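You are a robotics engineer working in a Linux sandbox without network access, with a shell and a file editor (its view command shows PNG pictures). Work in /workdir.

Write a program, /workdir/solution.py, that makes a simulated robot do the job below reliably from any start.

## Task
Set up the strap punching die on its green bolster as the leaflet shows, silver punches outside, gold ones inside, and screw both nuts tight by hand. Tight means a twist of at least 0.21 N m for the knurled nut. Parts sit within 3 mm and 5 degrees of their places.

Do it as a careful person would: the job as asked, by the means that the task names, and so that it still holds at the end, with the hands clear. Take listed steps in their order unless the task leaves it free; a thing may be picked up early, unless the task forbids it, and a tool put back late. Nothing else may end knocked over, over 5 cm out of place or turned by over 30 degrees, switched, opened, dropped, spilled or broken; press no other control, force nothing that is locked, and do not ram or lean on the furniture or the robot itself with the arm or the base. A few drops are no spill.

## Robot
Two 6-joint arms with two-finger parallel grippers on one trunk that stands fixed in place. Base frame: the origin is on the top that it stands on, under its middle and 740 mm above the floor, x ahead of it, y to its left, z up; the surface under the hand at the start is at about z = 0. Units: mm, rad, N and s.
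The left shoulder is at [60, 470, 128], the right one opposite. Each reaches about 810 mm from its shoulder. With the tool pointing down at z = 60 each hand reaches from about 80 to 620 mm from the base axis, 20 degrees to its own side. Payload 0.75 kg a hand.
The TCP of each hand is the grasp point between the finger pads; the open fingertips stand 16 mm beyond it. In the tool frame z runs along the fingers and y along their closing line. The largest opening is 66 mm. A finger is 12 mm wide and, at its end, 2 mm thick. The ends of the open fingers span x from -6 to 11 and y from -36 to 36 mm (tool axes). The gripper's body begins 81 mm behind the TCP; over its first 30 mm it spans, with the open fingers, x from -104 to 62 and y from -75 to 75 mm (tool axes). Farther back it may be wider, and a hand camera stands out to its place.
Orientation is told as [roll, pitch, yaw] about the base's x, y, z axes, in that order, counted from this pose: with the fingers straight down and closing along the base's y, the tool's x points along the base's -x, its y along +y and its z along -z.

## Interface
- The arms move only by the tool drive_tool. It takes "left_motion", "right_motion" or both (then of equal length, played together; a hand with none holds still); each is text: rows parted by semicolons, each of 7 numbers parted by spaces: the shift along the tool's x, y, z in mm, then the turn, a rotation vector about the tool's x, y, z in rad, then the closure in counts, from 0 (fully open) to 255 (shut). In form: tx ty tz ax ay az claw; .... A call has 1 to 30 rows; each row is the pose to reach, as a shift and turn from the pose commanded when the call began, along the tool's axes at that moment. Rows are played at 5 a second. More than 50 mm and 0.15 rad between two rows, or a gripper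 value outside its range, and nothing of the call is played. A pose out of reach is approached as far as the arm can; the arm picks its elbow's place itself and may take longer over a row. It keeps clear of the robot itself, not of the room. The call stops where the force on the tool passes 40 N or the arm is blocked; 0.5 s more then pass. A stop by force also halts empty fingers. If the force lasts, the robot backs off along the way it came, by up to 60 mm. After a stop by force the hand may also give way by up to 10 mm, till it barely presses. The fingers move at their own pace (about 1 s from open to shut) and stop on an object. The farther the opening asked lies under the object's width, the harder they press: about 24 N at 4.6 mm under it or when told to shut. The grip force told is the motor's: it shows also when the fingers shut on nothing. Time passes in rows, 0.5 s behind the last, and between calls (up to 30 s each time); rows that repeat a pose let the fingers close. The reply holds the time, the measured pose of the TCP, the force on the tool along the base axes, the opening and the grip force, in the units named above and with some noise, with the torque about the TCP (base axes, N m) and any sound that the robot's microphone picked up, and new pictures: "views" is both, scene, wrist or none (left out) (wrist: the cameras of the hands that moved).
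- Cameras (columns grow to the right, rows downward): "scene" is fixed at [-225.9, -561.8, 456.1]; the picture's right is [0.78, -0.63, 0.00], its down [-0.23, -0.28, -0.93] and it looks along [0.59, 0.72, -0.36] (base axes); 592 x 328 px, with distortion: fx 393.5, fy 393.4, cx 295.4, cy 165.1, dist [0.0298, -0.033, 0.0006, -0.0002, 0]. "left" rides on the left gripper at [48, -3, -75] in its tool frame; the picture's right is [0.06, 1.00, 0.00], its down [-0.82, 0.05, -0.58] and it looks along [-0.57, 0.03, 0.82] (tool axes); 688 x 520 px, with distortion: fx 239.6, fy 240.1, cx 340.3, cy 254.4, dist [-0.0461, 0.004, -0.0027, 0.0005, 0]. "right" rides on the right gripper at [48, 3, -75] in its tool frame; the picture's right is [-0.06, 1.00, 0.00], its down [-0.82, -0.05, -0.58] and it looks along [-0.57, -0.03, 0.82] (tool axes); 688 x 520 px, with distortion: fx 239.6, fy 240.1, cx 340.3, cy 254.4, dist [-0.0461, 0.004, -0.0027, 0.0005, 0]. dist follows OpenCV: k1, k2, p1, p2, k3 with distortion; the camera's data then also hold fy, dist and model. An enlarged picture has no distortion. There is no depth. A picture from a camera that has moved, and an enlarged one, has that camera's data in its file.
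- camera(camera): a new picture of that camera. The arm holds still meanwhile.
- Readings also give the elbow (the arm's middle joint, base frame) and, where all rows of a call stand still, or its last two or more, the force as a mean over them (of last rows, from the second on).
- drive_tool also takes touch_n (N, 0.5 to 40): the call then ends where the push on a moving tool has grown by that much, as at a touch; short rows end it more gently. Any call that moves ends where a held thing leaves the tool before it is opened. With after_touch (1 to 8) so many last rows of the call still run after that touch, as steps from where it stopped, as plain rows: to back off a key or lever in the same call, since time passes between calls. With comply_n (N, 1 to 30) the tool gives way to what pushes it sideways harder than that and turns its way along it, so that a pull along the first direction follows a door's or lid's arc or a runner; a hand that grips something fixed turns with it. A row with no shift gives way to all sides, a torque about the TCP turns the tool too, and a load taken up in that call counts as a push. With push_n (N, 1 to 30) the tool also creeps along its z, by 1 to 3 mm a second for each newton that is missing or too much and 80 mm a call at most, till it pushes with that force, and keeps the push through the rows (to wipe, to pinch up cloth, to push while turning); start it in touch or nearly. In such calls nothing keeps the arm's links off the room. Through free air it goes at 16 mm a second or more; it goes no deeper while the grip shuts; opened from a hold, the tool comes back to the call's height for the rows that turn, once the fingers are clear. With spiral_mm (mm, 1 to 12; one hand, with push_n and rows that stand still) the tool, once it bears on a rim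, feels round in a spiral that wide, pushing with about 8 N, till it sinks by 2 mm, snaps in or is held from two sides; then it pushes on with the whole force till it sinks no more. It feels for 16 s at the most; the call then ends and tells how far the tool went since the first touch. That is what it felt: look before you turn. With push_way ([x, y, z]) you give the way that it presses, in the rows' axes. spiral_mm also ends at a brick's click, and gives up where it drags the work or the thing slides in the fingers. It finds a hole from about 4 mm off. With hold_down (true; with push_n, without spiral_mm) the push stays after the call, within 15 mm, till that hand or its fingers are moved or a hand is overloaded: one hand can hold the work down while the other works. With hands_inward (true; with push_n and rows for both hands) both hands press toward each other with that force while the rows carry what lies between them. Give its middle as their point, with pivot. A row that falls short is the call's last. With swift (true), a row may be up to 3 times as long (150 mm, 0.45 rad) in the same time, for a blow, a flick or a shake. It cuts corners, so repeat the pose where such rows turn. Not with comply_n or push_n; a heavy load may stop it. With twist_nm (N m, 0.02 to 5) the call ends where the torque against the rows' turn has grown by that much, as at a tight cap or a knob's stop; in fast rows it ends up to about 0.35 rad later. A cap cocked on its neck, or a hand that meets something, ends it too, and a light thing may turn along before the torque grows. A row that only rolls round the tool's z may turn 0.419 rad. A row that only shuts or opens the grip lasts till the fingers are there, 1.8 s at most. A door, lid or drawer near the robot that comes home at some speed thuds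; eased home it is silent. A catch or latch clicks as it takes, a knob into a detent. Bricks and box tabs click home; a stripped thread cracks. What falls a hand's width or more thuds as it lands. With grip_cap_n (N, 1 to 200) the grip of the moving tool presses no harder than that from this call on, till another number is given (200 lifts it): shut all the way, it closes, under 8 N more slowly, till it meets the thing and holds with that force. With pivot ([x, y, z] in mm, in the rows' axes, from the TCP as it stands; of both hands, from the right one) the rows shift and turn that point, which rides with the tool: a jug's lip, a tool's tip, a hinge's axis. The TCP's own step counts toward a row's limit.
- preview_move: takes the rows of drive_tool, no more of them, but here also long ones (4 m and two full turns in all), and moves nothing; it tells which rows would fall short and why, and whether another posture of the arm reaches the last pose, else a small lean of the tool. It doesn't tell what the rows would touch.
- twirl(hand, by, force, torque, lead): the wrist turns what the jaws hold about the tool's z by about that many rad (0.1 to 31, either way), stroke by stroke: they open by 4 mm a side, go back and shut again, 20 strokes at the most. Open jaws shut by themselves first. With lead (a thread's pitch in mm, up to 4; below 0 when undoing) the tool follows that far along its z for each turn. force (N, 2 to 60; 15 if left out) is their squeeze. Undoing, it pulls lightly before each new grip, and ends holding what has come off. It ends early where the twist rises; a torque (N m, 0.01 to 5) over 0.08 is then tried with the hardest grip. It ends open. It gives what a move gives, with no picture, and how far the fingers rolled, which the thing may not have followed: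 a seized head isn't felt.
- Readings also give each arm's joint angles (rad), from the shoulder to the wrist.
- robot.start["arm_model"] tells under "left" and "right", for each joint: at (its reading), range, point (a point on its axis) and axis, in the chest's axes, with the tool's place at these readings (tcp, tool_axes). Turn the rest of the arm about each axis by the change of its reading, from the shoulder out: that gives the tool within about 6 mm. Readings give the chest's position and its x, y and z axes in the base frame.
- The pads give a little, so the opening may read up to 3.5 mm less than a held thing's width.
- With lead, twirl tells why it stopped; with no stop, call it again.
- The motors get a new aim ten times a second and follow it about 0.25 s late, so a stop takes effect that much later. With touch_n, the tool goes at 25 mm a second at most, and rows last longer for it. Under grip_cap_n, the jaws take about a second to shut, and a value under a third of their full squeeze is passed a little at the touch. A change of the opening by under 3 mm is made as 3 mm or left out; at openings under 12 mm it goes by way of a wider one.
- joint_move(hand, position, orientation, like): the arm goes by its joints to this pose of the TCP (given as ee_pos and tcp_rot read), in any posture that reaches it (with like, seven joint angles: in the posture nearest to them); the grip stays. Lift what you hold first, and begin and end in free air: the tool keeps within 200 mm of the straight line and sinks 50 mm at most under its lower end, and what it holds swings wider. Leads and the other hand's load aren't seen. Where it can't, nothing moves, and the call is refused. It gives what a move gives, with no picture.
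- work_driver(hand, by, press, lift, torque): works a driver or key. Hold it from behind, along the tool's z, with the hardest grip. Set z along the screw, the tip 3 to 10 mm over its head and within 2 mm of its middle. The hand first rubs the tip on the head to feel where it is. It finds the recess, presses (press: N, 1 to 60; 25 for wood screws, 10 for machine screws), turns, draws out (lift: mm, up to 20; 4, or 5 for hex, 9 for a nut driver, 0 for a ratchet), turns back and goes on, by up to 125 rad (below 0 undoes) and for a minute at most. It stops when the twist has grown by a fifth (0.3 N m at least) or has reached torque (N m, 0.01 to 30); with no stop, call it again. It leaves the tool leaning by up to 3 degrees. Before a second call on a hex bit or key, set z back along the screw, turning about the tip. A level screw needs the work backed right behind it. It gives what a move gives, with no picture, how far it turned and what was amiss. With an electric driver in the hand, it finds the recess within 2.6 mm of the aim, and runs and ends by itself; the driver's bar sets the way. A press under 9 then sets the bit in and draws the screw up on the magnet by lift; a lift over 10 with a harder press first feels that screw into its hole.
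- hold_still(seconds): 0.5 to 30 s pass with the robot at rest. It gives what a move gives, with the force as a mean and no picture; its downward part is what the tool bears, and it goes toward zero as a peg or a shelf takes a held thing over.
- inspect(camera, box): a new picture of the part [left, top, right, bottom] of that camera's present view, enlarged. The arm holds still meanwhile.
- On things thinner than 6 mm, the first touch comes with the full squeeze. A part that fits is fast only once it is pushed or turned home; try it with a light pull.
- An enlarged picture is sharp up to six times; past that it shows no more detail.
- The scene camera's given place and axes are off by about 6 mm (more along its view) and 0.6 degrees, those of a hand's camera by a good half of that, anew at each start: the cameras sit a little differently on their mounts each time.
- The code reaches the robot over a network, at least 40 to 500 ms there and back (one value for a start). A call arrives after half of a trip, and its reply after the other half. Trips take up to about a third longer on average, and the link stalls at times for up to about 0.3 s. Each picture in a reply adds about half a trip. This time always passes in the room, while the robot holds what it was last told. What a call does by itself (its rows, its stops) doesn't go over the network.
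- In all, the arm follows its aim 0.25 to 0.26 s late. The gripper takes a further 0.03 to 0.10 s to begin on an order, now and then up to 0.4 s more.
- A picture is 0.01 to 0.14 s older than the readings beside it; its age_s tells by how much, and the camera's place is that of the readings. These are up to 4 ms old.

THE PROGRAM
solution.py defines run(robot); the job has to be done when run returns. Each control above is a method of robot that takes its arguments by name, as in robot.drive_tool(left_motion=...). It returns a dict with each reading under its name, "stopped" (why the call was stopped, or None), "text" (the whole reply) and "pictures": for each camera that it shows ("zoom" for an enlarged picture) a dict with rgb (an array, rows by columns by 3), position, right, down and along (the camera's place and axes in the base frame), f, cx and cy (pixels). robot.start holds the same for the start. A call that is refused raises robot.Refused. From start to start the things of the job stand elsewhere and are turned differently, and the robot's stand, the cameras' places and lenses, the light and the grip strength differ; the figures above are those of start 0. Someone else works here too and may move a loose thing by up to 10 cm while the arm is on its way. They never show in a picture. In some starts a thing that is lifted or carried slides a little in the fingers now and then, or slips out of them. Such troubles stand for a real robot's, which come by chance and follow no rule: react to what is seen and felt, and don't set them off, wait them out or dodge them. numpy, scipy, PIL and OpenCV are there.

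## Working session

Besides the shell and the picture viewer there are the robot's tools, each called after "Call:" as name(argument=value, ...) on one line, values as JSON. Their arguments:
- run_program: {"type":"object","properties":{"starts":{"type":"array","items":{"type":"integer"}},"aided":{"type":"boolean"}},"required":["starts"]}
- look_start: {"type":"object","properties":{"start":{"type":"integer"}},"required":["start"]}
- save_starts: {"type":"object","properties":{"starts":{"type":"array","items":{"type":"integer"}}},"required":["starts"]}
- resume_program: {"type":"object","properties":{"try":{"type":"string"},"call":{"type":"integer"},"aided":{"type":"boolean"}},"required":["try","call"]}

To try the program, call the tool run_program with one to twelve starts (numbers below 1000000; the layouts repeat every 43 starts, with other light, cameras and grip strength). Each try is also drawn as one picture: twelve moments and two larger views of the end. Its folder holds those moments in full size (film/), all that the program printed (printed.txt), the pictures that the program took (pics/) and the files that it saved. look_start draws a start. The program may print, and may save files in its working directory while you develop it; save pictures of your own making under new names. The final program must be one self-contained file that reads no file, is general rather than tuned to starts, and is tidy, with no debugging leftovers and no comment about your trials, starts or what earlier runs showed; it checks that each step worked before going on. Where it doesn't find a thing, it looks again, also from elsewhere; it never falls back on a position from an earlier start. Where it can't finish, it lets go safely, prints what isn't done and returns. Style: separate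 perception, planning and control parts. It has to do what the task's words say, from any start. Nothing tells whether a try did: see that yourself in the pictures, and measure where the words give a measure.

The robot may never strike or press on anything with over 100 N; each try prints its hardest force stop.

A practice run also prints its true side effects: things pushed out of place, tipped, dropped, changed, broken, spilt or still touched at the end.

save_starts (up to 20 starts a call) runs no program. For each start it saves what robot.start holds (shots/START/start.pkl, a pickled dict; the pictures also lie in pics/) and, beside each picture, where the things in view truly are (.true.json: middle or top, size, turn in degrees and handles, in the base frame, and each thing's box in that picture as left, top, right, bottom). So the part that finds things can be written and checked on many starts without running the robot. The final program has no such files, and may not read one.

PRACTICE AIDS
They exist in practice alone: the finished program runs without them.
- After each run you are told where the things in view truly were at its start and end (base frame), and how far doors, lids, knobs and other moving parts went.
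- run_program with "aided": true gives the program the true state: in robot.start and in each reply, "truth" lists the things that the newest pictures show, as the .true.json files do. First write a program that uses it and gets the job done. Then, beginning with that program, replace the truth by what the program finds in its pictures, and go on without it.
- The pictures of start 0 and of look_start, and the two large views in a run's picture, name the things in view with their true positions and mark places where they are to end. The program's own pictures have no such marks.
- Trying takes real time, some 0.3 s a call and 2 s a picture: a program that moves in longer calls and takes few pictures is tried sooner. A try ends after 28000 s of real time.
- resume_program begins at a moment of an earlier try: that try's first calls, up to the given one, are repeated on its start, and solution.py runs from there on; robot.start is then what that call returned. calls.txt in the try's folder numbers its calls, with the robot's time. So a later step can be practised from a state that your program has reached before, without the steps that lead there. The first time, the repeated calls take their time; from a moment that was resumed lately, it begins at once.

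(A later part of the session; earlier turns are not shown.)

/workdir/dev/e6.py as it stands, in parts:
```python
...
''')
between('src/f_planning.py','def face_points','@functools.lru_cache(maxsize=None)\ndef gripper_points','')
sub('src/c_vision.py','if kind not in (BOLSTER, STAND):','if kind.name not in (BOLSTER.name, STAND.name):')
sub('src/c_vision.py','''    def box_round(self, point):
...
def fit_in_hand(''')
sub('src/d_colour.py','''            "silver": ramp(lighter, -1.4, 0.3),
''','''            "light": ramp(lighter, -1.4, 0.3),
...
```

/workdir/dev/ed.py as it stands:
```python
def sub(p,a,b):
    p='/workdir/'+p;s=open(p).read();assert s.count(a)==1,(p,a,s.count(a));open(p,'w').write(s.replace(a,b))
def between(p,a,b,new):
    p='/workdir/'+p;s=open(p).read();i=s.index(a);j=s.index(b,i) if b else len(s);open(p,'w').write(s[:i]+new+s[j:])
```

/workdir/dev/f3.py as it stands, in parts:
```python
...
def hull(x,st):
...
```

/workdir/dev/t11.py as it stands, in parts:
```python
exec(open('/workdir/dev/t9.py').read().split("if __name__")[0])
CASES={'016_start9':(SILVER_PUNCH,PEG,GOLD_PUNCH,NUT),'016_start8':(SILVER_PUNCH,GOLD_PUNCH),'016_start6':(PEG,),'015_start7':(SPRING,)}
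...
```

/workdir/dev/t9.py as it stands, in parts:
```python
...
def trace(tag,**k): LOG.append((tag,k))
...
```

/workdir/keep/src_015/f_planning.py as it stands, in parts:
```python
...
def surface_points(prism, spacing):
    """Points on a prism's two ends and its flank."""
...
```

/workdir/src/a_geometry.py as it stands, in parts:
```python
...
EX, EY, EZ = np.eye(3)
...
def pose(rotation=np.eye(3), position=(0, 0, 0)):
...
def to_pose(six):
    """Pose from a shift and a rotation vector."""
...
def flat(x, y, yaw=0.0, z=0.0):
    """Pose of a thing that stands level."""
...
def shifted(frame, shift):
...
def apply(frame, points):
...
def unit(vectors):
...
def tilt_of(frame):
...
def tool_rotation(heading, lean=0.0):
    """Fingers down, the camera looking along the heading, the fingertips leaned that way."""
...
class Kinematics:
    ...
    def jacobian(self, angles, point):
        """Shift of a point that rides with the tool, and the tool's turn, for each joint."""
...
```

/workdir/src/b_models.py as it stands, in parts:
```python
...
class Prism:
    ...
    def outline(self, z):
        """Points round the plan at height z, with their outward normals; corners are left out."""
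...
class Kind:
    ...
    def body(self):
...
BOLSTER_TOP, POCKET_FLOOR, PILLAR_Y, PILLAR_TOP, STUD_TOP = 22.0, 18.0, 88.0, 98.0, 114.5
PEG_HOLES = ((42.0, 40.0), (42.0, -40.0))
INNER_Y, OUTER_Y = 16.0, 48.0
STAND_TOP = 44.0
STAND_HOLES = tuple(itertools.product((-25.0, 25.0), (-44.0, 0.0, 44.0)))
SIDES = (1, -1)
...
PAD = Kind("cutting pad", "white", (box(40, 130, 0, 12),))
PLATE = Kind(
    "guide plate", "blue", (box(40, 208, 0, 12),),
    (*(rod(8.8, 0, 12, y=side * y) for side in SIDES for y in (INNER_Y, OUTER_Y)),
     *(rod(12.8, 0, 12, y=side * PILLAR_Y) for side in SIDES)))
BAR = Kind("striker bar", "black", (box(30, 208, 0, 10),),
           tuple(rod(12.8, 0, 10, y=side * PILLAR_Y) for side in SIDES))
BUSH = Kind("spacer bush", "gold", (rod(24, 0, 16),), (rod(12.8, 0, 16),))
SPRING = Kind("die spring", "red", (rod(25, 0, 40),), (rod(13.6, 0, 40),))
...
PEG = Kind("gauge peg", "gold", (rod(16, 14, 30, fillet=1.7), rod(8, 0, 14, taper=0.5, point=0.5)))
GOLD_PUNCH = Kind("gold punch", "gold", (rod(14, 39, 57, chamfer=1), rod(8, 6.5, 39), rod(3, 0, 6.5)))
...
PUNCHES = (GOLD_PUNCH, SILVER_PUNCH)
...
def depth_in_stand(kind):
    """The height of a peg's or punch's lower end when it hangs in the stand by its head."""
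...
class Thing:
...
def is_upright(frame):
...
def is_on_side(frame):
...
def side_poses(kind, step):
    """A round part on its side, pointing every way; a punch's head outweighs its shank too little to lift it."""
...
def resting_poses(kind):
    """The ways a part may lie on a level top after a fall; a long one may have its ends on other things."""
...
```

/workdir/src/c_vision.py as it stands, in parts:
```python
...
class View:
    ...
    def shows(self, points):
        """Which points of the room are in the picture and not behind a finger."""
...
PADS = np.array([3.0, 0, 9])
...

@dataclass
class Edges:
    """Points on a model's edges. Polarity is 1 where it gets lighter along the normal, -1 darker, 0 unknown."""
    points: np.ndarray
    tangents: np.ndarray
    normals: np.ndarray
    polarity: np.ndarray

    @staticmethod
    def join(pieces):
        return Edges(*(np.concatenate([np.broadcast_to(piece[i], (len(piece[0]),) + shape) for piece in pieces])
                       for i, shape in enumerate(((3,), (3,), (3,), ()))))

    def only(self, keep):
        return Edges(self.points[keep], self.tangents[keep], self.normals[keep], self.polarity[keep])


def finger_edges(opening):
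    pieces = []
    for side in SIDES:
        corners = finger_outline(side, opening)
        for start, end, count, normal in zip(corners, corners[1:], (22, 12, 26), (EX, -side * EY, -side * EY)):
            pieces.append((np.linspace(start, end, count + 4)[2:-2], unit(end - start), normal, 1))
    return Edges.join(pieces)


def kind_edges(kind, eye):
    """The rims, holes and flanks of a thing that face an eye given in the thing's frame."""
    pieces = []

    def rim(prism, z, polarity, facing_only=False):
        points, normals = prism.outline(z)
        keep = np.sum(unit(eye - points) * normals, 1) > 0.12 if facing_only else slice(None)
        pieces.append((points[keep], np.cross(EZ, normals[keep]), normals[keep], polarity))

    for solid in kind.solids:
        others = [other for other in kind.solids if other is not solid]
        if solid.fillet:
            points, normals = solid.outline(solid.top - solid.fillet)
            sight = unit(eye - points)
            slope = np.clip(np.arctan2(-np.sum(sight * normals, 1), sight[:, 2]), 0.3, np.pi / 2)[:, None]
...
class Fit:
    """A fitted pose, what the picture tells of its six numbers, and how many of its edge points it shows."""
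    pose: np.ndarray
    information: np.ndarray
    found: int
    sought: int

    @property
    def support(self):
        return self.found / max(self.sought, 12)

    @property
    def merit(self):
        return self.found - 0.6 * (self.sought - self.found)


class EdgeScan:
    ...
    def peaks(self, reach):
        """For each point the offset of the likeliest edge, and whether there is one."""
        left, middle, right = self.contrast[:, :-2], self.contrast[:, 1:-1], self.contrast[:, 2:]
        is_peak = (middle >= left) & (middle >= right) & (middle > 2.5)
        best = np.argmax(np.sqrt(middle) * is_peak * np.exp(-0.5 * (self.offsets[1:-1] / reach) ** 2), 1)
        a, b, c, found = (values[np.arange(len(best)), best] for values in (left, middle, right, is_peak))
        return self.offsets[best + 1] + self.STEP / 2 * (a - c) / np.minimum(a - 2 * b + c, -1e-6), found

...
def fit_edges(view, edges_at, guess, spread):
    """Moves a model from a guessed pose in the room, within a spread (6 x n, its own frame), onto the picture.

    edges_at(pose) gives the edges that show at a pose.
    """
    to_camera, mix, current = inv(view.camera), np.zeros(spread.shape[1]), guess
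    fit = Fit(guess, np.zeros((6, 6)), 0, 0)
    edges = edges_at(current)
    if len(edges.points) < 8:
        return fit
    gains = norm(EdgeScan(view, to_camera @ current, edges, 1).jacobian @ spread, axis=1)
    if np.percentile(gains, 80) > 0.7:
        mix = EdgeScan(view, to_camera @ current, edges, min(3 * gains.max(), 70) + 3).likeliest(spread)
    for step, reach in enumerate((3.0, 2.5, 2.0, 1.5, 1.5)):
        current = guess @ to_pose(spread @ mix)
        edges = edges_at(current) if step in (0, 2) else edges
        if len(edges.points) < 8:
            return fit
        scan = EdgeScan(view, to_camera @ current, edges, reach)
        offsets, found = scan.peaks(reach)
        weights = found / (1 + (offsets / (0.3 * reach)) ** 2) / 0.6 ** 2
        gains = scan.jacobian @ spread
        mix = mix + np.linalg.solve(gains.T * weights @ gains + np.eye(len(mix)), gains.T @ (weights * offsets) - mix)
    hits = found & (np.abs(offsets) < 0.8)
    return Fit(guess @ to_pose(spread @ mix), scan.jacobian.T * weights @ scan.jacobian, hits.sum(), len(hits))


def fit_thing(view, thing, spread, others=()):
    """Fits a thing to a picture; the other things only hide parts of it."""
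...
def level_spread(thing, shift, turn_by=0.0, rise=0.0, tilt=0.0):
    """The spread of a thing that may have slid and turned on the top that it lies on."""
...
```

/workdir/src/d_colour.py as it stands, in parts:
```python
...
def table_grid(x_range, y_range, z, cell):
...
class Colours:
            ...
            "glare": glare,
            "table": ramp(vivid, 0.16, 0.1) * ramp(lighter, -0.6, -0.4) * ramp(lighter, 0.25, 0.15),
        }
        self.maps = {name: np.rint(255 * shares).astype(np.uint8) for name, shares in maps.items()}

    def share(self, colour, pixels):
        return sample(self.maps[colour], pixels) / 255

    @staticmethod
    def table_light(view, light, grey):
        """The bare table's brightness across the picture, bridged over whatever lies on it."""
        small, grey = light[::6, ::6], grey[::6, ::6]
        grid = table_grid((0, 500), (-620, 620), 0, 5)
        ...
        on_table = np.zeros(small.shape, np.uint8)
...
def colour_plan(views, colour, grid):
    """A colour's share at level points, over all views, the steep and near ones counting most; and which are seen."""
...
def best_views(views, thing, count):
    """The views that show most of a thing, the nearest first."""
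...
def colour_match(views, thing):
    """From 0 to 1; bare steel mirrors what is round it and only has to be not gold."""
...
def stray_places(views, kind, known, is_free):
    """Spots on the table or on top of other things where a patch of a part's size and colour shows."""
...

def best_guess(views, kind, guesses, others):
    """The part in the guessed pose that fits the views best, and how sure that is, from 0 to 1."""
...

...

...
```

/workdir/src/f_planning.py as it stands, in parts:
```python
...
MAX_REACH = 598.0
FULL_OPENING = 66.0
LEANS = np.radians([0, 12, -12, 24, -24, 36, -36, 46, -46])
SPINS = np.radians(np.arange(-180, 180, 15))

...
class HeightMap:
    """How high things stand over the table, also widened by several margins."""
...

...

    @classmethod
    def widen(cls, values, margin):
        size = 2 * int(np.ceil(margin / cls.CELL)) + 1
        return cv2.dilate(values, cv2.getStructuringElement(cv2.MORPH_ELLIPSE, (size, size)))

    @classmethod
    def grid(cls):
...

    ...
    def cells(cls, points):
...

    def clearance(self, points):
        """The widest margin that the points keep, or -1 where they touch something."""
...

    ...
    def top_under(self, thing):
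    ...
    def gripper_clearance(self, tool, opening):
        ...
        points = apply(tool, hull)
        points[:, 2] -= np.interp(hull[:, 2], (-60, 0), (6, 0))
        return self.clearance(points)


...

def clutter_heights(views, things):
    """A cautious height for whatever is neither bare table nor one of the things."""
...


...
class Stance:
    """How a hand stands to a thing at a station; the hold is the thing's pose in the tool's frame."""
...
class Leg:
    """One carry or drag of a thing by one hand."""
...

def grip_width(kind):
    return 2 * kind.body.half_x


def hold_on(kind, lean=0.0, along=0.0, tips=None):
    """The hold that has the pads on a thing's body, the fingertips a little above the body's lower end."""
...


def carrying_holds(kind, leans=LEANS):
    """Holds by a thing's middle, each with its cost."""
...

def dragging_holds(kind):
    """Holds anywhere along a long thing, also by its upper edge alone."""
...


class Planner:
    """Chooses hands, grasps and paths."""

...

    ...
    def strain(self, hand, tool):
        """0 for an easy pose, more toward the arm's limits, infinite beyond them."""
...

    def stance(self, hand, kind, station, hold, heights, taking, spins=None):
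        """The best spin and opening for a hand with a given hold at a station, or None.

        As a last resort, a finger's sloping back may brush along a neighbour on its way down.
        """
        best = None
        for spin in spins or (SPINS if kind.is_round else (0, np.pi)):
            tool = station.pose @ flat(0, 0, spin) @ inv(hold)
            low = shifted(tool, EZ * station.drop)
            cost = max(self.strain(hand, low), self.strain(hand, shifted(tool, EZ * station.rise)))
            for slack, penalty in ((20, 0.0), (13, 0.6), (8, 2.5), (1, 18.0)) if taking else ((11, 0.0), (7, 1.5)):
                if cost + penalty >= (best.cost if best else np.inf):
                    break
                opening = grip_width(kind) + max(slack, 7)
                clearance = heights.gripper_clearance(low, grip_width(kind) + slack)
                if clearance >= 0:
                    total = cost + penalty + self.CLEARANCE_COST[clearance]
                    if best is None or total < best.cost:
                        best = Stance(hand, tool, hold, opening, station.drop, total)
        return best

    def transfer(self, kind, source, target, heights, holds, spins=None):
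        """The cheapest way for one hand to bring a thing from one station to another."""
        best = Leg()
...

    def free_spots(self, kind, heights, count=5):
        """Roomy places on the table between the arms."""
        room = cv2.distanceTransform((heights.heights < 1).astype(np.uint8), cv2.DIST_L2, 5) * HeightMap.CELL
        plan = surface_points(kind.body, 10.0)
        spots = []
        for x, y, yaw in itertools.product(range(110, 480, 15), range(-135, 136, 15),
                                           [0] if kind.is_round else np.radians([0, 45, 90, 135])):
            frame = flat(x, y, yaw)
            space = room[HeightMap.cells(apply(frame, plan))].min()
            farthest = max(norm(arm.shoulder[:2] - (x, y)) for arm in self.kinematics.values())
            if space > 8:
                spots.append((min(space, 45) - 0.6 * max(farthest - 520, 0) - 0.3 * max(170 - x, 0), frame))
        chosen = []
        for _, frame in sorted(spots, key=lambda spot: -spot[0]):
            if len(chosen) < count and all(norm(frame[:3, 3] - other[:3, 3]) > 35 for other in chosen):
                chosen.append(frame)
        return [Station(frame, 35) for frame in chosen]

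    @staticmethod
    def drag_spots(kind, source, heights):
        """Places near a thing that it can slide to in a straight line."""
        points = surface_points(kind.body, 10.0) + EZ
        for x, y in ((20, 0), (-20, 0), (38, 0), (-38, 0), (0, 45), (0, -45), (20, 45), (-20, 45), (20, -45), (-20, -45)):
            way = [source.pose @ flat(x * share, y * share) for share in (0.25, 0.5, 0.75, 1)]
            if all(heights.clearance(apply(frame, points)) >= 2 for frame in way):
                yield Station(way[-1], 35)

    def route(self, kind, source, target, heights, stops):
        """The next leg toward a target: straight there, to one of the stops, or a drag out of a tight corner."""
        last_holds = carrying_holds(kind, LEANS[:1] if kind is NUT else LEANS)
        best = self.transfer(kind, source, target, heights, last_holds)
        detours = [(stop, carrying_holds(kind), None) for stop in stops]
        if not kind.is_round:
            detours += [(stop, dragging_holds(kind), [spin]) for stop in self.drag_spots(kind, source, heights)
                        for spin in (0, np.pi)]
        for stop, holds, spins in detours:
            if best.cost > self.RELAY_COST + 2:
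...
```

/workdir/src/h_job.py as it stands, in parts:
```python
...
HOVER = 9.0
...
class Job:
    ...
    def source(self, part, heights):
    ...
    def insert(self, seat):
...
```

```bash
cd /workdir && cat > dev/e7.py <<'E'
import sys;sys.path.insert(0,'/workdir/dev')
from ed import *
V='src/c_vision.py'
sub(V,'''    sought: int

''','''    sought: int
    clarity: float = 0.0

''')
sub(V,'''"""A fitted pose, what the picture tells of its six numbers, and how many of its edge points it shows."""''',
 '''"""A fitted pose, what the picture tells of its six numbers, how many of its edge points show, and how plainly."""''')
sub(V,'"""For each point the offset of the likeliest edge, and whether there is one."""','"""For each point the offset of the likeliest edge, and its contrast, which is 0 where there is none."""')
sub(V,'np.minimum(a - 2 * b + c, -1e-6), found','np.minimum(a - 2 * b + c, -1e-6), b * found')
sub(V,'''        offsets, found = scan.peaks(reach)
        weights = found /''','''        offsets, contrast = scan.peaks(reach)
        weights = (contrast > 0) /''')
sub(V,'''    hits = found & (np.abs(offsets) < 0.8)
    return Fit(guess @ to_pose(spread @ mix), scan.jacobian.T * weights @ scan.jacobian, hits.sum(), len(hits))
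''','''    hits = contrast[(contrast > 0) & (np.abs(offsets) < 0.8)]
    return Fit(guess @ to_pose(spread @ mix), scan.jacobian.T * weights @ scan.jacobian, len(hits), len(offsets),
               np.sum(hits / (hits + 8)) / (len(offsets) + 15))
''')
between('src/d_colour.py','def best_guess(',None,'''def clarity_in(views, thing, others):
    """How plainly a thing's edges show in the views that should show it best."""
    fits = [fit_thing(view, thing, level_spread(thing, 1.2, 0.03, 1), others) for view in best_views(views, thing, 3)]
    return sum(fit.clarity for fit in fits) / max(len(fits), 1)


def best_guess(views, kind, guesses, others):
    """The part in the guessed pose that fits the views best, and how plainly it shows."""
    def fitted(guess):
        thing = Thing(kind, guess)
        spread = level_spread(thing, 3, 0.15) if kind.is_round else level_spread(thing, 4, 0.04, 4, 0.04)
        return [fit_thing(view, thing, spread, others) for view in best_views(views, thing, 1)]

    fits = sorted((fit for guess in guesses for fit in fitted(guess)), key=lambda fit: -fit.clarity)
    parts = [Thing(kind, fit.pose) for fit in fits[:3 + len(fits) // 10]]
    return max(((clarity_in(views, part, others) * (0.4 + 0.6 * colour_match(views, part)), part) for part in parts),
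               key=lambda pair: pair[0], default=(0.0, None))


def stray_leads(views, first_views, kind, known, is_free):
    """Places where a part may have come to lie, each as the poses that it may have; what is new there comes first."""
    leads = []
    for place in stray_places(views, kind, known, is_free):
        guesses = [place @ resting for resting in resting_poses(kind)]
        clarity, part = best_guess(views, kind, guesses, known)
        if clarity > 0.18:
            leads.append((clarity - 0.8 * clarity_in(first_views, part, known), [part.pose] + guesses))
            trace("lead", clarity=clarity, new=leads[-1][0], at=part.middle.round(), tilt=np.degrees(tilt_of(part.pose)))
    return [guesses for _, guesses in sorted(leads, key=lambda lead: -lead[0])]
''')

P='src/f_planning.py'
sub(P,'SPINS = np.radians','TURNING_LEANS = np.radians([36, 45, 54, 90, 126, 135, 144])\nSPINS = np.radians')
sub(P,'np.interp(hull[:, 2], (-60, 0), (6, 0))','np.interp(hull[:, 2], (-60, 0), (6, 0.5))')
between(P,'def clutter_heights','@dataclass\nclass Station','''def clutter_heights(views, things, halo):
    """A cautious height for whatever is neither bare table nor one of the things with the shadow round it."""
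    grid = HeightMap.grid()
    table, seen = colour_plan(views, "table", grid)
    taken = (table < 0.45) | (seen == 0)
    for thing in things:
        heights = HeightMap(np.zeros(HeightMap.SHAPE, np.float32), [thing]).heights
        taken &= HeightMap.room_round(heights) > halo + 0.45 * heights.max()
    return 40 * cv2.morphologyEx(taken.astype(np.float32), cv2.MORPH_OPEN, np.ones((7, 7)))


''')
sub(P,'''    def clearance(self, points):''','''    @classmethod
    def room_round(cls, heights):
        """Each cell's distance from the nearest one that is not bare."""
        return cv2.distanceTransform((heights < 1).astype(np.uint8), cv2.DIST_L2, 5) * cls.CELL

    def clearance(self, points):''')
between(P,'@dataclass\nclass Station','@dataclass\nclass Stance','''@dataclass
class Station:
    """A pose of a thing where a hand takes or leaves it, and how far straight up from there it has to come."""
    pose: np.ndarray
    rise: float = 35.0
    drop: float = 0.0
    seat: "Seat" = None


@dataclass(eq=False)
class Seat:
    """Where a part belongs in the frame of a base, and the height at which it begins to go in or on."""
    kind: Kind
    base: Thing
    x: float
    y: float
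    z: float
    entry: float
    slack: float
    drop: float = 0.0
    part: Thing = None

    def frame(self, base_pose=None):
        return (self.base.pose if base_pose is None else base_pose) @ flat(self.x, self.y, 0, self.z)

    @property
    def travel(self):
        return self.entry - self.z

    @property
    def station(self):
        return Station(self.frame(), self.travel + HOVER, self.drop, self)

    def poses_on_the_way(self):
        return [shifted(self.frame(), EZ * z) for z in np.arange(0, self.travel + 3.5, 3.5)]

    def depth(self, offset):
        """How far all of a part with this pose in the seat's frame is past the entry; None if askew or beside it."""
        if tilt_of(offset) < 0.11 and norm(offset[:2, 3]) < 3.5:
            reach = 0 if self.kind.is_round else 0.85 * self.kind.body.half_y
            return self.travel - offset[2, 3] - reach * abs(offset[2, 1])

    def is_home(self, offset):
        proud = apply(offset, self.kind.body.outline(0)[0])[:, 2].max()
        return proud < 3 and norm(offset[:2, 3]) < 3 and tilt_of(offset) < 0.09


def die_steps(bolster):
    """The leaflet's steps in their order."""
    def on_pillars(kind, z, slack, drop=0.0):
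        return [Seat(kind, bolster, 0, side * PILLAR_Y, z, STUD_TOP, slack, drop) for side in SIDES]

    def in_plate(kind, y, slack):
        return [Seat(kind, bolster, 0, side * y, 30, 50, slack) for side in SIDES]

    return [[Seat(PAD, bolster, 0, 0, POCKET_FLOOR, BOLSTER_TOP, 0.6)],
            [Seat(PEG, bolster, x, y, 8, BOLSTER_TOP, 0.7) for x, y in PEG_HOLES],
            on_pillars(BUSH, BOLSTER_TOP, 1.6, 14),
            [Seat(PLATE, bolster, 0, 0, 38, STUD_TOP, 1.4)],
            in_plate(GOLD_PUNCH, INNER_Y, 0.9),
            in_plate(SILVER_PUNCH, OUTER_Y, 0.7),
            on_pillars(SPRING, 50, 1.6),
            [Seat(BAR, bolster, 0, 0, 90, STUD_TOP, 1.4)],
            on_pillars(NUT, 100, 0.7)]


''')
sub(P,'FULL_OPENING = 66.0\n','FULL_OPENING = 66.0\nHOVER = 9.0\n')
between(P,'def grip_width','def hold_on','''def grip_width(kind, hold):
    by_shank = kind.has_shank and apply(inv(hold), PADS)[2] < kind.body.bottom - 6
    return 2 * kind.solids[int(by_shank)].half_x


''')
sub(P,'''def dragging_holds''','''def turning_holds(kind):
    """Holds across a round thing by which it is shifted on its side, laid down or stood up."""
    def hold(lean, point, room):
        rotation = tool_rotation(np.pi / 2, lean)
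        return inv(pose(rotation, point - rotation @ (PADS + EZ * np.clip(15.5 - 1.4 * room, 0, 7))))

    room = min(kind.body.radius, (kind.body.top - kind.body.bottom) / 2)
    holds = [(0.0, hold(side * lean, kind.middle, room)) for lean in TURNING_LEANS for side in SIDES]
    if kind in PUNCHES:
        holds += [(2.0, hold(side * np.pi / 2, EZ * z, 8)) for z in (28, 18) for side in SIDES]
    return holds


def dragging_holds''')
between(P,'    def stance(self','    def transfer(','''    def stance(self, hand, kind, station, hold, heights, taking, spins=None):
        """The best spin and opening for a hand with a given hold at a station, or None.

        As a last resort, a finger's sloping back may brush along a neighbour on its way down.
        """
        best, width = None, grip_width(kind, hold)
        for spin in spins or (SPINS if kind.is_round and not is_on_side(station.pose) else (0, np.pi)):
            tool = station.pose @ flat(0, 0, spin) @ inv(hold)
            if tool[2, 2] > -0.5:
                continue
            low = shifted(tool, EZ * station.drop)
            cost = max(self.strain(hand, low), self.strain(hand, shifted(tool, EZ * station.rise)))
            for slack, penalty in ((20, 0.0), (13, 0.6), (8, 2.5), (1, 18.0)) if taking else ((11, 0.0), (7, 1.5)):
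                if cost + penalty >= (best.cost if best else np.inf):
                    break
                clearance = heights.gripper_clearance(low, width + slack)
                if clearance >= 0:
                    total = cost + penalty + self.CLEARANCE_COST[clearance]
                    if best is None or total < best.cost:
                        best = Stance(hand, tool, hold, width + max(slack, 7), station.drop, total)
        return best

''')
between(P,'    def free_spots(','    @staticmethod\n    def drag_spots','''    def free_spots(self, kind, heights, count=5):
        """Roomy places on the table that both arms reach."""
        room = HeightMap.room_round(heights.heights)
        plan = surface_points(kind.body, 10.0)
        spots = []
        for x, y, yaw in itertools.product(range(110, 480, 15), range(-135, 136, 15),
                                           [0] if kind.is_round else np.radians([0, 45, 90, 135])):
            frame = flat(x, y, yaw)
            space = room[HeightMap.cells(apply(frame, plan))].min()
            farthest = max(norm(arm.shoulder[:2] - (x, y)) for arm in self.kinematics.values())
            if space > 8:
                spots.append((min(space, 45) - 0.6 * max(farthest - 520, 0) - 0.3 * max(170 - x, 0), frame))
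        return best_apart(spots, 35, count)

    def turning_spots(self, heights):
        """For each arm the widest clearings within its easy reach."""
        room, frames = HeightMap.room_round(heights.heights), []
        for arm in self.kinematics.values():
            points = table_grid((90, 450), (-480, 480), 0, 15).reshape(-1, 3)
            reach = norm(points[:, :2] - arm.shoulder[:2], axis=1)
            worth = np.minimum(room[HeightMap.cells(points)], 90) - 0.4 * np.maximum(np.abs(reach - 370) - 60, 0)
            frames += best_apart([(each, pose(position=point)) for each, point in zip(worth, points) if each > 25], 70, 2)
        return frames

    def upright_stops(self, kind, stands, heights):
        """Where a part can be left upright: in an empty hole of the stand, or on the table."""
        if not kind.has_shank:
            return [Station(frame) for frame in self.free_spots(kind, heights)]
        holes = [Seat(kind, stand, x, y, depth_in_stand(kind), STAND_TOP, 0.8) for stand in stands for x, y in STAND_HOLES]
        return [hole.station for hole in holes if heights.top_under(Thing(kind, hole.frame())) < STAND_TOP + 2]

    def side_stops(self, kind, heights):
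        """Where and which way round a part can be left on its side."""
        return [Station(spot @ side) for spot in self.turning_spots(heights) for side in side_poses(kind, np.pi / 4)]

''')
sub(P,'class Planner:','''def best_apart(spots, distance, count):
    """The poses of the worthiest spots that keep a distance from each other."""
    chosen = []
    for _, frame in sorted(spots, key=lambda spot: -spot[0]):
        if len(chosen) < count and all(norm(frame[:3, 3] - other[:3, 3]) > distance for other in chosen):
            chosen.append(frame)
    return chosen


class Planner:''')
sub(P,'yield Station(way[-1], 35)','yield Station(way[-1])')
between(P,'    def route(',None,'''    def first_leg(self, kind, source, targets, heights, last_holds, detours):
        """The first leg of the cheapest way to one of the targets, straight or by one detour (stop, holds, spins)."""
        def last_leg(start):
            return min((self.transfer(kind, start, target, heights, last_holds) for target in targets),
                       key=lambda leg: leg.cost, default=Leg())

        best = last_leg(source)
        for stop, holds, spins in detours:
            if best.cost > self.RELAY_COST + 2:
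                leg = self.transfer(kind, source, stop, heights, holds, spins)
                cost = leg.cost + self.RELAY_COST
                cost += last_leg(stop).cost if cost < best.cost else 0
                if cost < best.cost:
                    best = Leg(cost, leg.take, leg.leave, stop, spins is not None)
        return best

    def route(self, kind, source, seat, stands, heights):
        """The next leg toward a seat: straight there, to a stop, a drag out of a tight corner, or a turn upright."""
        stops = self.upright_stops(kind, stands, heights)
        if not is_upright(source.pose):
            holds = turning_holds(kind)
            stops += [seat.station] if kind.has_shank else [Station(spot) for spot in self.turning_spots(heights)]
            return self.first_leg(kind, source, stops, heights, holds,
                                  [(stop, holds, None) for stop in self.side_stops(kind, heights)])
        detours = [(stop, carrying_holds(kind), None) for stop in stops]
        if not kind.is_round:
            detours += [(stop, dragging_holds(kind), [spin]) for stop in self.drag_spots(kind, source, heights)
                        for spin in (0, np.pi)]
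        return self.first_leg(kind, source, [seat.station], heights,
                              carrying_holds(kind, LEANS[:1] if kind is NUT else LEANS), detours)

    def viewpoints(self, hand, frame):
        """Poses from which a hand's camera sees a place from close by and from several sides."""
        arm, tools = self.kinematics[hand], []
        toward = unit((frame[:3, 3] - arm.shoulder) * (1, 1, 0))
        bearing = np.arctan2(toward[1], toward[0])
        for swing, lean, along in ((0, 0.3, 0), (1.6, 0, -50), (-1.6, 0, 40), (0.7, 0.1, 60), (-0.8, 0.2, -40)):
            for back, extra in itertools.product(range(0, 300, 20), (0, 0.2, 0.4)):
                rotation = tool_rotation(bearing + swing * (1 - extra * 2), lean + extra)
                sight = rotation @ unit(np.array([-0.18, 0, 1]))
                middle = apply(frame, (0, along, BOLSTER_TOP)) - toward * back * 0.5
                tool = pose(rotation, middle - sight * 235 / -sight[2] - rotation @ (48, 0, -75))
                tool[2, 3] = max(tool[2, 3], 175)
                if np.isfinite(self.strain(hand, tool)) and tool[0, 3] < 420:
                    tools.append(tool)
                    break
        return tools
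''')
E
python3 dev/e7.py
```

```text
(no output)
```

```bash
cd /workdir && python3 - <<'E'
import re,glob
for f in sorted(glob.glob('runs/015_start[1345]/trace.txt')):
    cur=[]
    for l in open(f):
        m=re.search(r'twist twist=(\S+) lag=(\S+) roll=(\S+)',l)
        if m: cur.append('%.2f/%d'%(float(m[1]),float(m[2])))
        elif cur: print(f[9:15],' '.join(cur));cur=[]
E
grep -n "sight\|pick\|down\|grip\|setback\|plan" runs/015_start0/trace.txt | head -16 | cut -c1-150
```

```text
start1 0.08/33 0.15/40 0.17/37 0.17/43 0.17/37 0.16/44 0.19/45 0.20/46 0.22/50 0.21/40 0.19/40 0.20/42 0.20/36 0.15/40
start1 0.09/20 0.14/19 0.19/31 0.26/38 0.25/33 0.28/45 0.42/45
start1 0.10/60 0.21/74 0.31/79 0.27/80 0.29/79 0.24/79 0.25/77 0.25/74 0.22/71 0.21/72 0.21/73 0.24/71 0.16/70 0.21/67
start1 0.09/16 0.23/31 0.33/28 0.27/36 0.23/30 0.25/28 0.22/32 0.22/26 0.20/27 0.24/26 0.18/24 0.10/15 0.19/22 0.14/15
start1 0.10/11 0.25/26 0.37/37
start3 0.16/25 0.27/37 0.39/43
start3 0.05/36 0.24/51 0.25/54 0.18/46 0.22/46 0.20/44 0.20/41 0.17/46 0.14/39 0.15/41 0.13/42 0.07/29 0.03/32 0.08/37
start3 0.09/44 0.24/57 0.30/70 0.30/67 0.26/64 0.26/63 0.21/56 0.22/62 0.23/52 0.24/53 0.18/50 0.17/48 0.16/51 0.14/43
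start3 0.08/45 0.23/60 0.34/70
start4 0.14/41 0.17/54 0.32/60 0.37/61
start4 0.12/29 0.28/45 0.35/57
start5 0.14/28 0.25/43 0.40/54
start5 0.18/26 0.24/41 0.37/54
15:15 c56 t118 plan kind=cutting pad y=0 cost=6.13 to=[282.92 291.95   0.  ] drag=True how=('left', 0)
16:16 c59 t156 pick support=1.00 moved=[ 0.22 -0.29 -1.01]
17:17 c62 t161 pick support=0.47 moved=[-0.5  -0.36 -0.01]
18:18 c63 t163 down miss=[-1.87 -1.04 -0.21]
19:19 c64 t163 pick support=0.47 moved=[ 1.43 -0.48  0.61]
20:20 c65 t165 grip opening=40.40 miss=[-1.57 -0.23 -1.31]
21:21 c68 t172 plan kind=cutting pad y=0 cost=0.17 to=[315.01  90.26  18.  ] drag=False how=('left', 0)
22:22 c70 t174 pick support=0.46 moved=[-2.24  2.65 -0.14]
23:23 c70 t174 setback what=the cutting pad is not where it was
38:38 c98 t213 plan kind=cutting pad y=0 cost=inf to=None drag=False how=None
39:39 c98 t213 setback what=the cutting pad cannot be reached
54:54 c126 t266 plan kind=cutting pad y=0 cost=0.23 to=[315.01  90.26  18.  ] drag=False how=('left', 0)
55:55 c128 t283 pick support=1.00 moved=[ 1.12 -0.79 -0.59]
56:56 c131 t289 pick support=1.00 moved=[ 0.15  0.04 -0.38]
57:57 c132 t291 down miss=[0.32 0.21 0.01]
58:58 c133 t291 pick support=1.00 moved=[-0.12 -0.02 -0.6 ]
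```

```bash
cd /workdir && ls . src dev keep && wc -l src/*.py && cat src/a_*.py src/b_*.py
```

```text
.:
dev
keep
pics
runs
shots
solution.py
src
start0

dev:
an1.py
an2.py
an3.py
b1.py
ba1.py
ba2.py
ba3.py
ba4.py
bolsters.pkl
build.py
cal.py
dims.py
drop1.py
dv.py
e1.py
e2.py
e3.py
e4.py
e5.py
e6.py
e7.py
ed.py
explib.py
f1.py
f2.py
f3.py
harness.py
kin.py
lay.py
mont.py
rep.py
sag.py
sh.py
st1.py
sum.py
t1.py
t10.py
t11.py
t12.py
t2.py
t3.py
t4.py
t5.py
t6.py
t7.py
t8.py
t9.py
top.py
u1.py
u2.py
u3.py
x1.py

keep:
src_015

src:
a_geometry.py
b_models.py
c_vision.py
d_colour.py
e_calibration.py
f_planning.py
g_control.py
h_job.py
  139 src/a_geometry.py
  180 src/b_models.py
  316 src/c_vision.py
  268 src/d_colour.py
  106 src/e_calibration.py
  388 src/f_planning.py
  197 src/g_control.py
  474 src/h_job.py
 2068 total
"""Sets up the strap punching die with two arms, guided by the hand cameras.

Sections: geometry, models of the things, perception, planning, control, the job.
Lengths are in mm and angles in rad; a pose is a 4 x 4 matrix.
"""
import copy
import functools
import itertools
from dataclasses import dataclass, replace

import cv2
import numpy as np
from numpy.linalg import inv, norm
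from scipy.optimize import least_squares, linear_sum_assignment
from scipy.spatial.transform import Rotation

# ======================================================================================
# Geometry
# ======================================================================================

EX, EY, EZ = np.eye(3)
TOOL_DOWN = np.diag([-1.0, 1.0, -1.0])
HANDS = ("left", "right")


def pose(rotation=np.eye(3), position=(0, 0, 0)):
    result = np.eye(4)
    result[:3, :3], result[:3, 3] = rotation, position
    return result


def turn(vector):
    return cv2.Rodrigues(np.asarray(vector, float))[0]


def to_pose(six):
    """Pose from a shift and a rotation vector."""
    return pose(turn(six[3:]), six[:3])


def to_six(frame):
    return np.r_[frame[:3, 3], Rotation.from_matrix(frame[:3, :3]).as_rotvec()]


def flat(x, y, yaw=0.0, z=0.0):
    """Pose of a thing that stands level."""
    return pose(turn(EZ * yaw), (x, y, z))


def shifted(frame, shift):
    return pose(frame[:3, :3], frame[:3, 3] + shift)


def apply(frame, points):
    return np.asarray(points, float) @ frame[:3, :3].T + frame[:3, 3]


def carried(frame):
    """Turns a small shift and turn, told in a frame, into the same motion told in the frame that holds it."""
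    rotation, result = frame[:3, :3], np.zeros((6, 6))
    result[:3, :3] = result[3:, 3:] = rotation
    result[:3, 3:] = np.cross(frame[:3, 3], rotation.T).T
    return result


def unit(vectors):
    return vectors / (norm(vectors, axis=-1, keepdims=True) + 1e-12)


def wrap(angle, period=2 * np.pi):
    return (angle + period / 2) % period - period / 2


def yaw_of(frame):
    return np.arctan2(frame[1, 0], frame[0, 0])


def tilt_of(frame):
    return np.arccos(np.clip(frame[2, 2], -1, 1))


def tool_rotation(heading, lean=0.0):
    """Fingers down, the camera looking along the heading, the fingertips leaned that way."""
    return turn(EZ * heading) @ turn(-EY * lean) @ TOOL_DOWN


class Kinematics:
    """One arm in its own angles: waist, upper arm's rise, elbow, forearm roll, wrist pitch, wrist roll."""

    FLANGE = np.array([[0.0, 0, 1], [0, 1, 0], [-1, 0, 0]])
    AXES = (EZ, -EY, EY, EX, EY, EX)

    def __init__(self, model, chest):
        points = np.array(model["point"])
        self.shoulder = points[1] + chest
        self.upper = norm(points[3] - points[1])
        self.fore = norm(points[5] - points[3])
        self.hand = norm(np.array(model["tcp"]) - points[5])
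        self.links = (0, self.upper, self.fore, 0, 0, self.hand)
        self.roll_limit = model["range"][6][1]
        self.pitch_limit = model["range"][5][1]

    def chain(self, angles):
        """The tool's pose, and each joint's place and axis."""
        rotation, point, points, axes = np.eye(3), self.shoulder, [], []
        for axis, angle, link in zip(self.AXES, angles, self.links):
            points.append(point)
            axes.append(rotation @ axis)
            rotation = rotation @ turn(axis * angle)
            point = point + link * rotation[:, 0]
        return pose(rotation @ self.FLANGE, point), np.array(points), np.array(axes)

    def forward(self, angles):
        return self.chain(angles)[0]

    def jacobian(self, angles, point):
        """Shift of a point that rides with the tool, and the tool's turn, for each joint."""
        _, points, axes = self.chain(angles)
        return np.vstack([np.cross(axes, point - points).T, axes.T])

    def limited(self, angles):
        """The posture with the wrist's joints kept off their ends."""
        ends = np.array([np.inf, np.inf, np.inf, np.inf, self.pitch_limit, self.roll_limit]) - 0.025
        return np.clip(angles, -ends, ends)

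    def wrist(self, tool):
        return tool[:3, 3] - self.hand * tool[:3, 2] - self.shoulder

    def inverse(self, tool):
        wrist = self.wrist(tool)
        reach = min(norm(wrist), self.upper + self.fore - 0.01)
        waist = np.arctan2(wrist[1], wrist[0])
        at_shoulder, at_wrist = (np.arccos(np.clip((a * a + reach * reach - b * b) / (2 * a * reach), -1, 1))
                                 for a, b in ((self.upper, self.fore), (self.fore, self.upper)))
        rise = np.arctan2(wrist[2], norm(wrist[:2])) + at_shoulder
        elbow = at_shoulder + at_wrist
        rest = (turn(EZ * waist) @ turn(EY * (elbow - rise))).T @ tool[:3, :3] @ self.FLANGE.T
        return np.array([waist, rise, elbow, np.arctan2(rest[1, 0], -rest[2, 0]),
                         np.arccos(np.clip(rest[0, 0], -1, 1)), np.arctan2(rest[0, 1], rest[0, 2])])
# ======================================================================================
# Models of the things
# ======================================================================================


@dataclass(frozen=True)
class Prism:
    """An upright solid with a rounded rectangle for its plan; it may have a chamfer or fillet and a tapered point."""
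    half_x: float
    half_y: float
    radius: float
    bottom: float
    top: float
    x: float = 0.0
    y: float = 0.0
    chamfer: float = 0.0
    fillet: float = 0.0
    taper: float = 0.0
    point: float = 0.0

    def inset(self, z):
        return (np.clip(z - self.top + self.chamfer + self.fillet, 0, self.chamfer + self.fillet)
                + np.interp(z, (self.bottom, self.bottom + self.point), (self.taper, 0)))

    def plan_distance(self, points):
        dx = np.abs(points[..., 0] - self.x) - (self.half_x - self.radius)
        dy = np.abs(points[..., 1] - self.y) - (self.half_y - self.radius)
        return np.hypot(np.maximum(dx, 0), np.maximum(dy, 0)) + np.minimum(np.maximum(dx, dy), 0) - self.radius

    def contains(self, points, margin=0.0):
        z = points[..., 2]
        return (self.plan_distance(points) + self.inset(z) < margin) & (z > self.bottom - margin) & (z < self.top + margin)

    def outline(self, z):
        """Points round the plan at height z, with their outward normals; corners are left out."""
        if self.radius == self.half_x == self.half_y:
            count = int(np.clip(4 * self.radius, 24, 36))
            angles = (np.arange(count) + 0.5) * 2 * np.pi / count
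            normals = np.c_[np.cos(angles), np.sin(angles), 0 * angles]
            return normals * (self.radius - self.inset(z)) + (self.x, self.y, z), normals
        points, normals = [], []
        for normal, along, depth, length in ((EX, EY, self.half_x, self.half_y), (EY, EX, self.half_y, self.half_x)):
            span = length - self.radius - 2
            steps = np.linspace(-span, span, int(np.clip(span / 1.8, 5, 36)))
            for side in (1, -1):
                points.append(side * depth * normal + steps[:, None] * along)
                normals.append(np.tile(side * normal, (len(steps), 1)))
        return np.vstack(points) + (self.x, self.y, z), np.vstack(normals)


def box(width, length, bottom, top, x=0.0, y=0.0, corner=0.0):
    return Prism(width / 2, length / 2, corner, bottom, top, x, y)


def rod(diameter, bottom, top, x=0.0, y=0.0, **bevels):
    return Prism(diameter / 2, diameter / 2, diameter / 2, bottom, top, x, y, **bevels)


@dataclass(frozen=True)
class Kind:
    """What a thing looks like. Its frame lies in the middle of its underside, y along its length."""
    name: str
    colour: str
    solids: tuple
    holes: tuple = ()
    labels: tuple = ()

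    @property
    def body(self):
        return self.solids[0]

    @property
    def is_round(self):
        return self.body.half_x == self.body.half_y

    @property
    def middle(self):
        return EZ * (self.body.bottom + self.body.top) / 2

    @property
    def has_shank(self):
        return self.body.bottom > 10


BOLSTER_TOP, POCKET_FLOOR, PILLAR_Y, PILLAR_TOP, STUD_TOP = 22.0, 18.0, 88.0, 98.0, 114.5
PEG_HOLES = ((42.0, 40.0), (42.0, -40.0))
INNER_Y, OUTER_Y = 16.0, 48.0
STAND_TOP = 44.0
STAND_HOLES = tuple(itertools.product((-25.0, 25.0), (-44.0, 0.0, 44.0)))
SIDES = (1, -1)

BOLSTER = Kind(
    "bolster", "green",
    (box(110, 250, 0, BOLSTER_TOP, x=5, corner=8),
     *(rod(12, BOLSTER_TOP, PILLAR_TOP, y=side * PILLAR_Y) for side in SIDES),
     *(rod(8, PILLAR_TOP, STUD_TOP, y=side * PILLAR_Y) for side in SIDES)),
    (box(41.2, 131.2, POCKET_FLOOR, BOLSTER_TOP), *(rod(8.6, 8, BOLSTER_TOP, x, y) for x, y in PEG_HOLES)),
    (box(16.3, 110.3, BOLSTER_TOP, BOLSTER_TOP, x=-37),))
STAND = Kind("punch stand", "wood", (box(84, 132, 0, STAND_TOP),), tuple(rod(9, 5, STAND_TOP, x, y) for x, y in STAND_HOLES))
PAD = Kind("cutting pad", "white", (box(40, 130, 0, 12),))
PLATE = Kind(
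    "guide plate", "blue", (box(40, 208, 0, 12),),
    (*(rod(8.8, 0, 12, y=side * y) for side in SIDES for y in (INNER_Y, OUTER_Y)),
     *(rod(12.8, 0, 12, y=side * PILLAR_Y) for side in SIDES)))
BAR = Kind("striker bar", "black", (box(30, 208, 0, 10),),
           tuple(rod(12.8, 0, 10, y=side * PILLAR_Y) for side in SIDES))
BUSH = Kind("spacer bush", "gold", (rod(24, 0, 16),), (rod(12.8, 0, 16),))
SPRING = Kind("die spring", "red", (rod(25, 0, 40),), (rod(13.6, 0, 40),))
NUT = Kind("knurled nut", "light", (rod(29.6, 3.5, 15), rod(19, 0, 3.5)), (rod(8.8, 0, 15),))
PEG = Kind("gauge peg", "gold", (rod(16, 14, 30, fillet=1.7), rod(8, 0, 14, taper=0.5, point=0.5)))
GOLD_PUNCH = Kind("gold punch", "gold", (rod(14, 39, 57, chamfer=1), rod(8, 6.5, 39), rod(3, 0, 6.5)))
SILVER_PUNCH = Kind("silver punch", "steel", (rod(14, 39, 57, chamfer=1), rod(8, 0, 39, taper=1.5, point=6)))
PUNCHES = (GOLD_PUNCH, SILVER_PUNCH)
EMPTY_HOLE = Kind("empty hole", "black", (), (rod(9, 5, STAND_TOP),))


def depth_in_stand(kind):
    """The height of a peg's or punch's lower end when it hangs in the stand by its head."""
    return STAND_TOP - kind.body.bottom


@dataclass(eq=False)
class Thing:
    kind: Kind
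    pose: np.ndarray

    @property
    def position(self):
        return self.pose[:3, 3]

    @property
    def middle(self):
        return apply(self.pose, self.kind.middle)


def face_points(x_range, y_range, z, spacing):
    xs, ys = (np.linspace(*span, int(abs(span[1] - span[0]) / spacing) + 2) for span in (x_range, y_range))
    return np.stack(np.meshgrid(xs, ys, [z]), -1).reshape(-1, 3)


@functools.lru_cache(maxsize=None)
def surface_points(prism, spacing):
    """Points on a prism's two ends and its flank."""
    plan = face_points((prism.x - prism.half_x, prism.x + prism.half_x),
                       (prism.y - prism.half_y, prism.y + prism.half_y), 0, spacing)
    ends = plan[prism.plan_distance(plan) < 0.3]
    heights = np.linspace(prism.bottom, prism.top, int((prism.top - prism.bottom) / spacing) + 2)
    return np.vstack([ends + EZ * prism.bottom, ends + EZ * prism.top, *(prism.outline(z)[0] for z in heights)])


def thing_points(thing, spacing):
    return apply(thing.pose, np.vstack([surface_points(solid, spacing) for solid in thing.kind.solids]))


def is_upright(frame):
    return tilt_of(frame) < 0.6


def is_on_side(frame):
    return abs(frame[2, 2]) < 0.6


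def tipped(kind, angle):
    """The pose of a part that lies tipped by an angle, over the spot under its middle."""
    thing = Thing(kind, pose(turn(EX * angle)))
    return shifted(thing.pose, -np.r_[thing.middle[:2], thing_points(thing, 4.0)[:, 2].min()])


def side_poses(kind, step):
    """A round part on its side, pointing every way; a punch's head outweighs its shank too little to lift it."""
    side = tipped(kind, 0.09 * (kind in PUNCHES) - np.pi / 2)
    return [flat(0, 0, yaw) @ side for yaw in np.arange(0, np.pi * (1 + (len(kind.solids) > 1)) - 0.01, step)]


def resting_poses(kind):
    """The ways a part may lie on a level top after a fall; a long one may have its ends on other things."""
    if not kind.is_round:
        return [pose(turn(EX * (one - other) / 2 / kind.body.half_y), EZ * (one + other) / 2)
                for one, other in itertools.product((0, 12, 24), repeat=2)]
    return [np.eye(4)] + [tipped(kind, np.pi)] * (len(kind.solids) > 1) + side_poses(kind, np.pi / 8)
```

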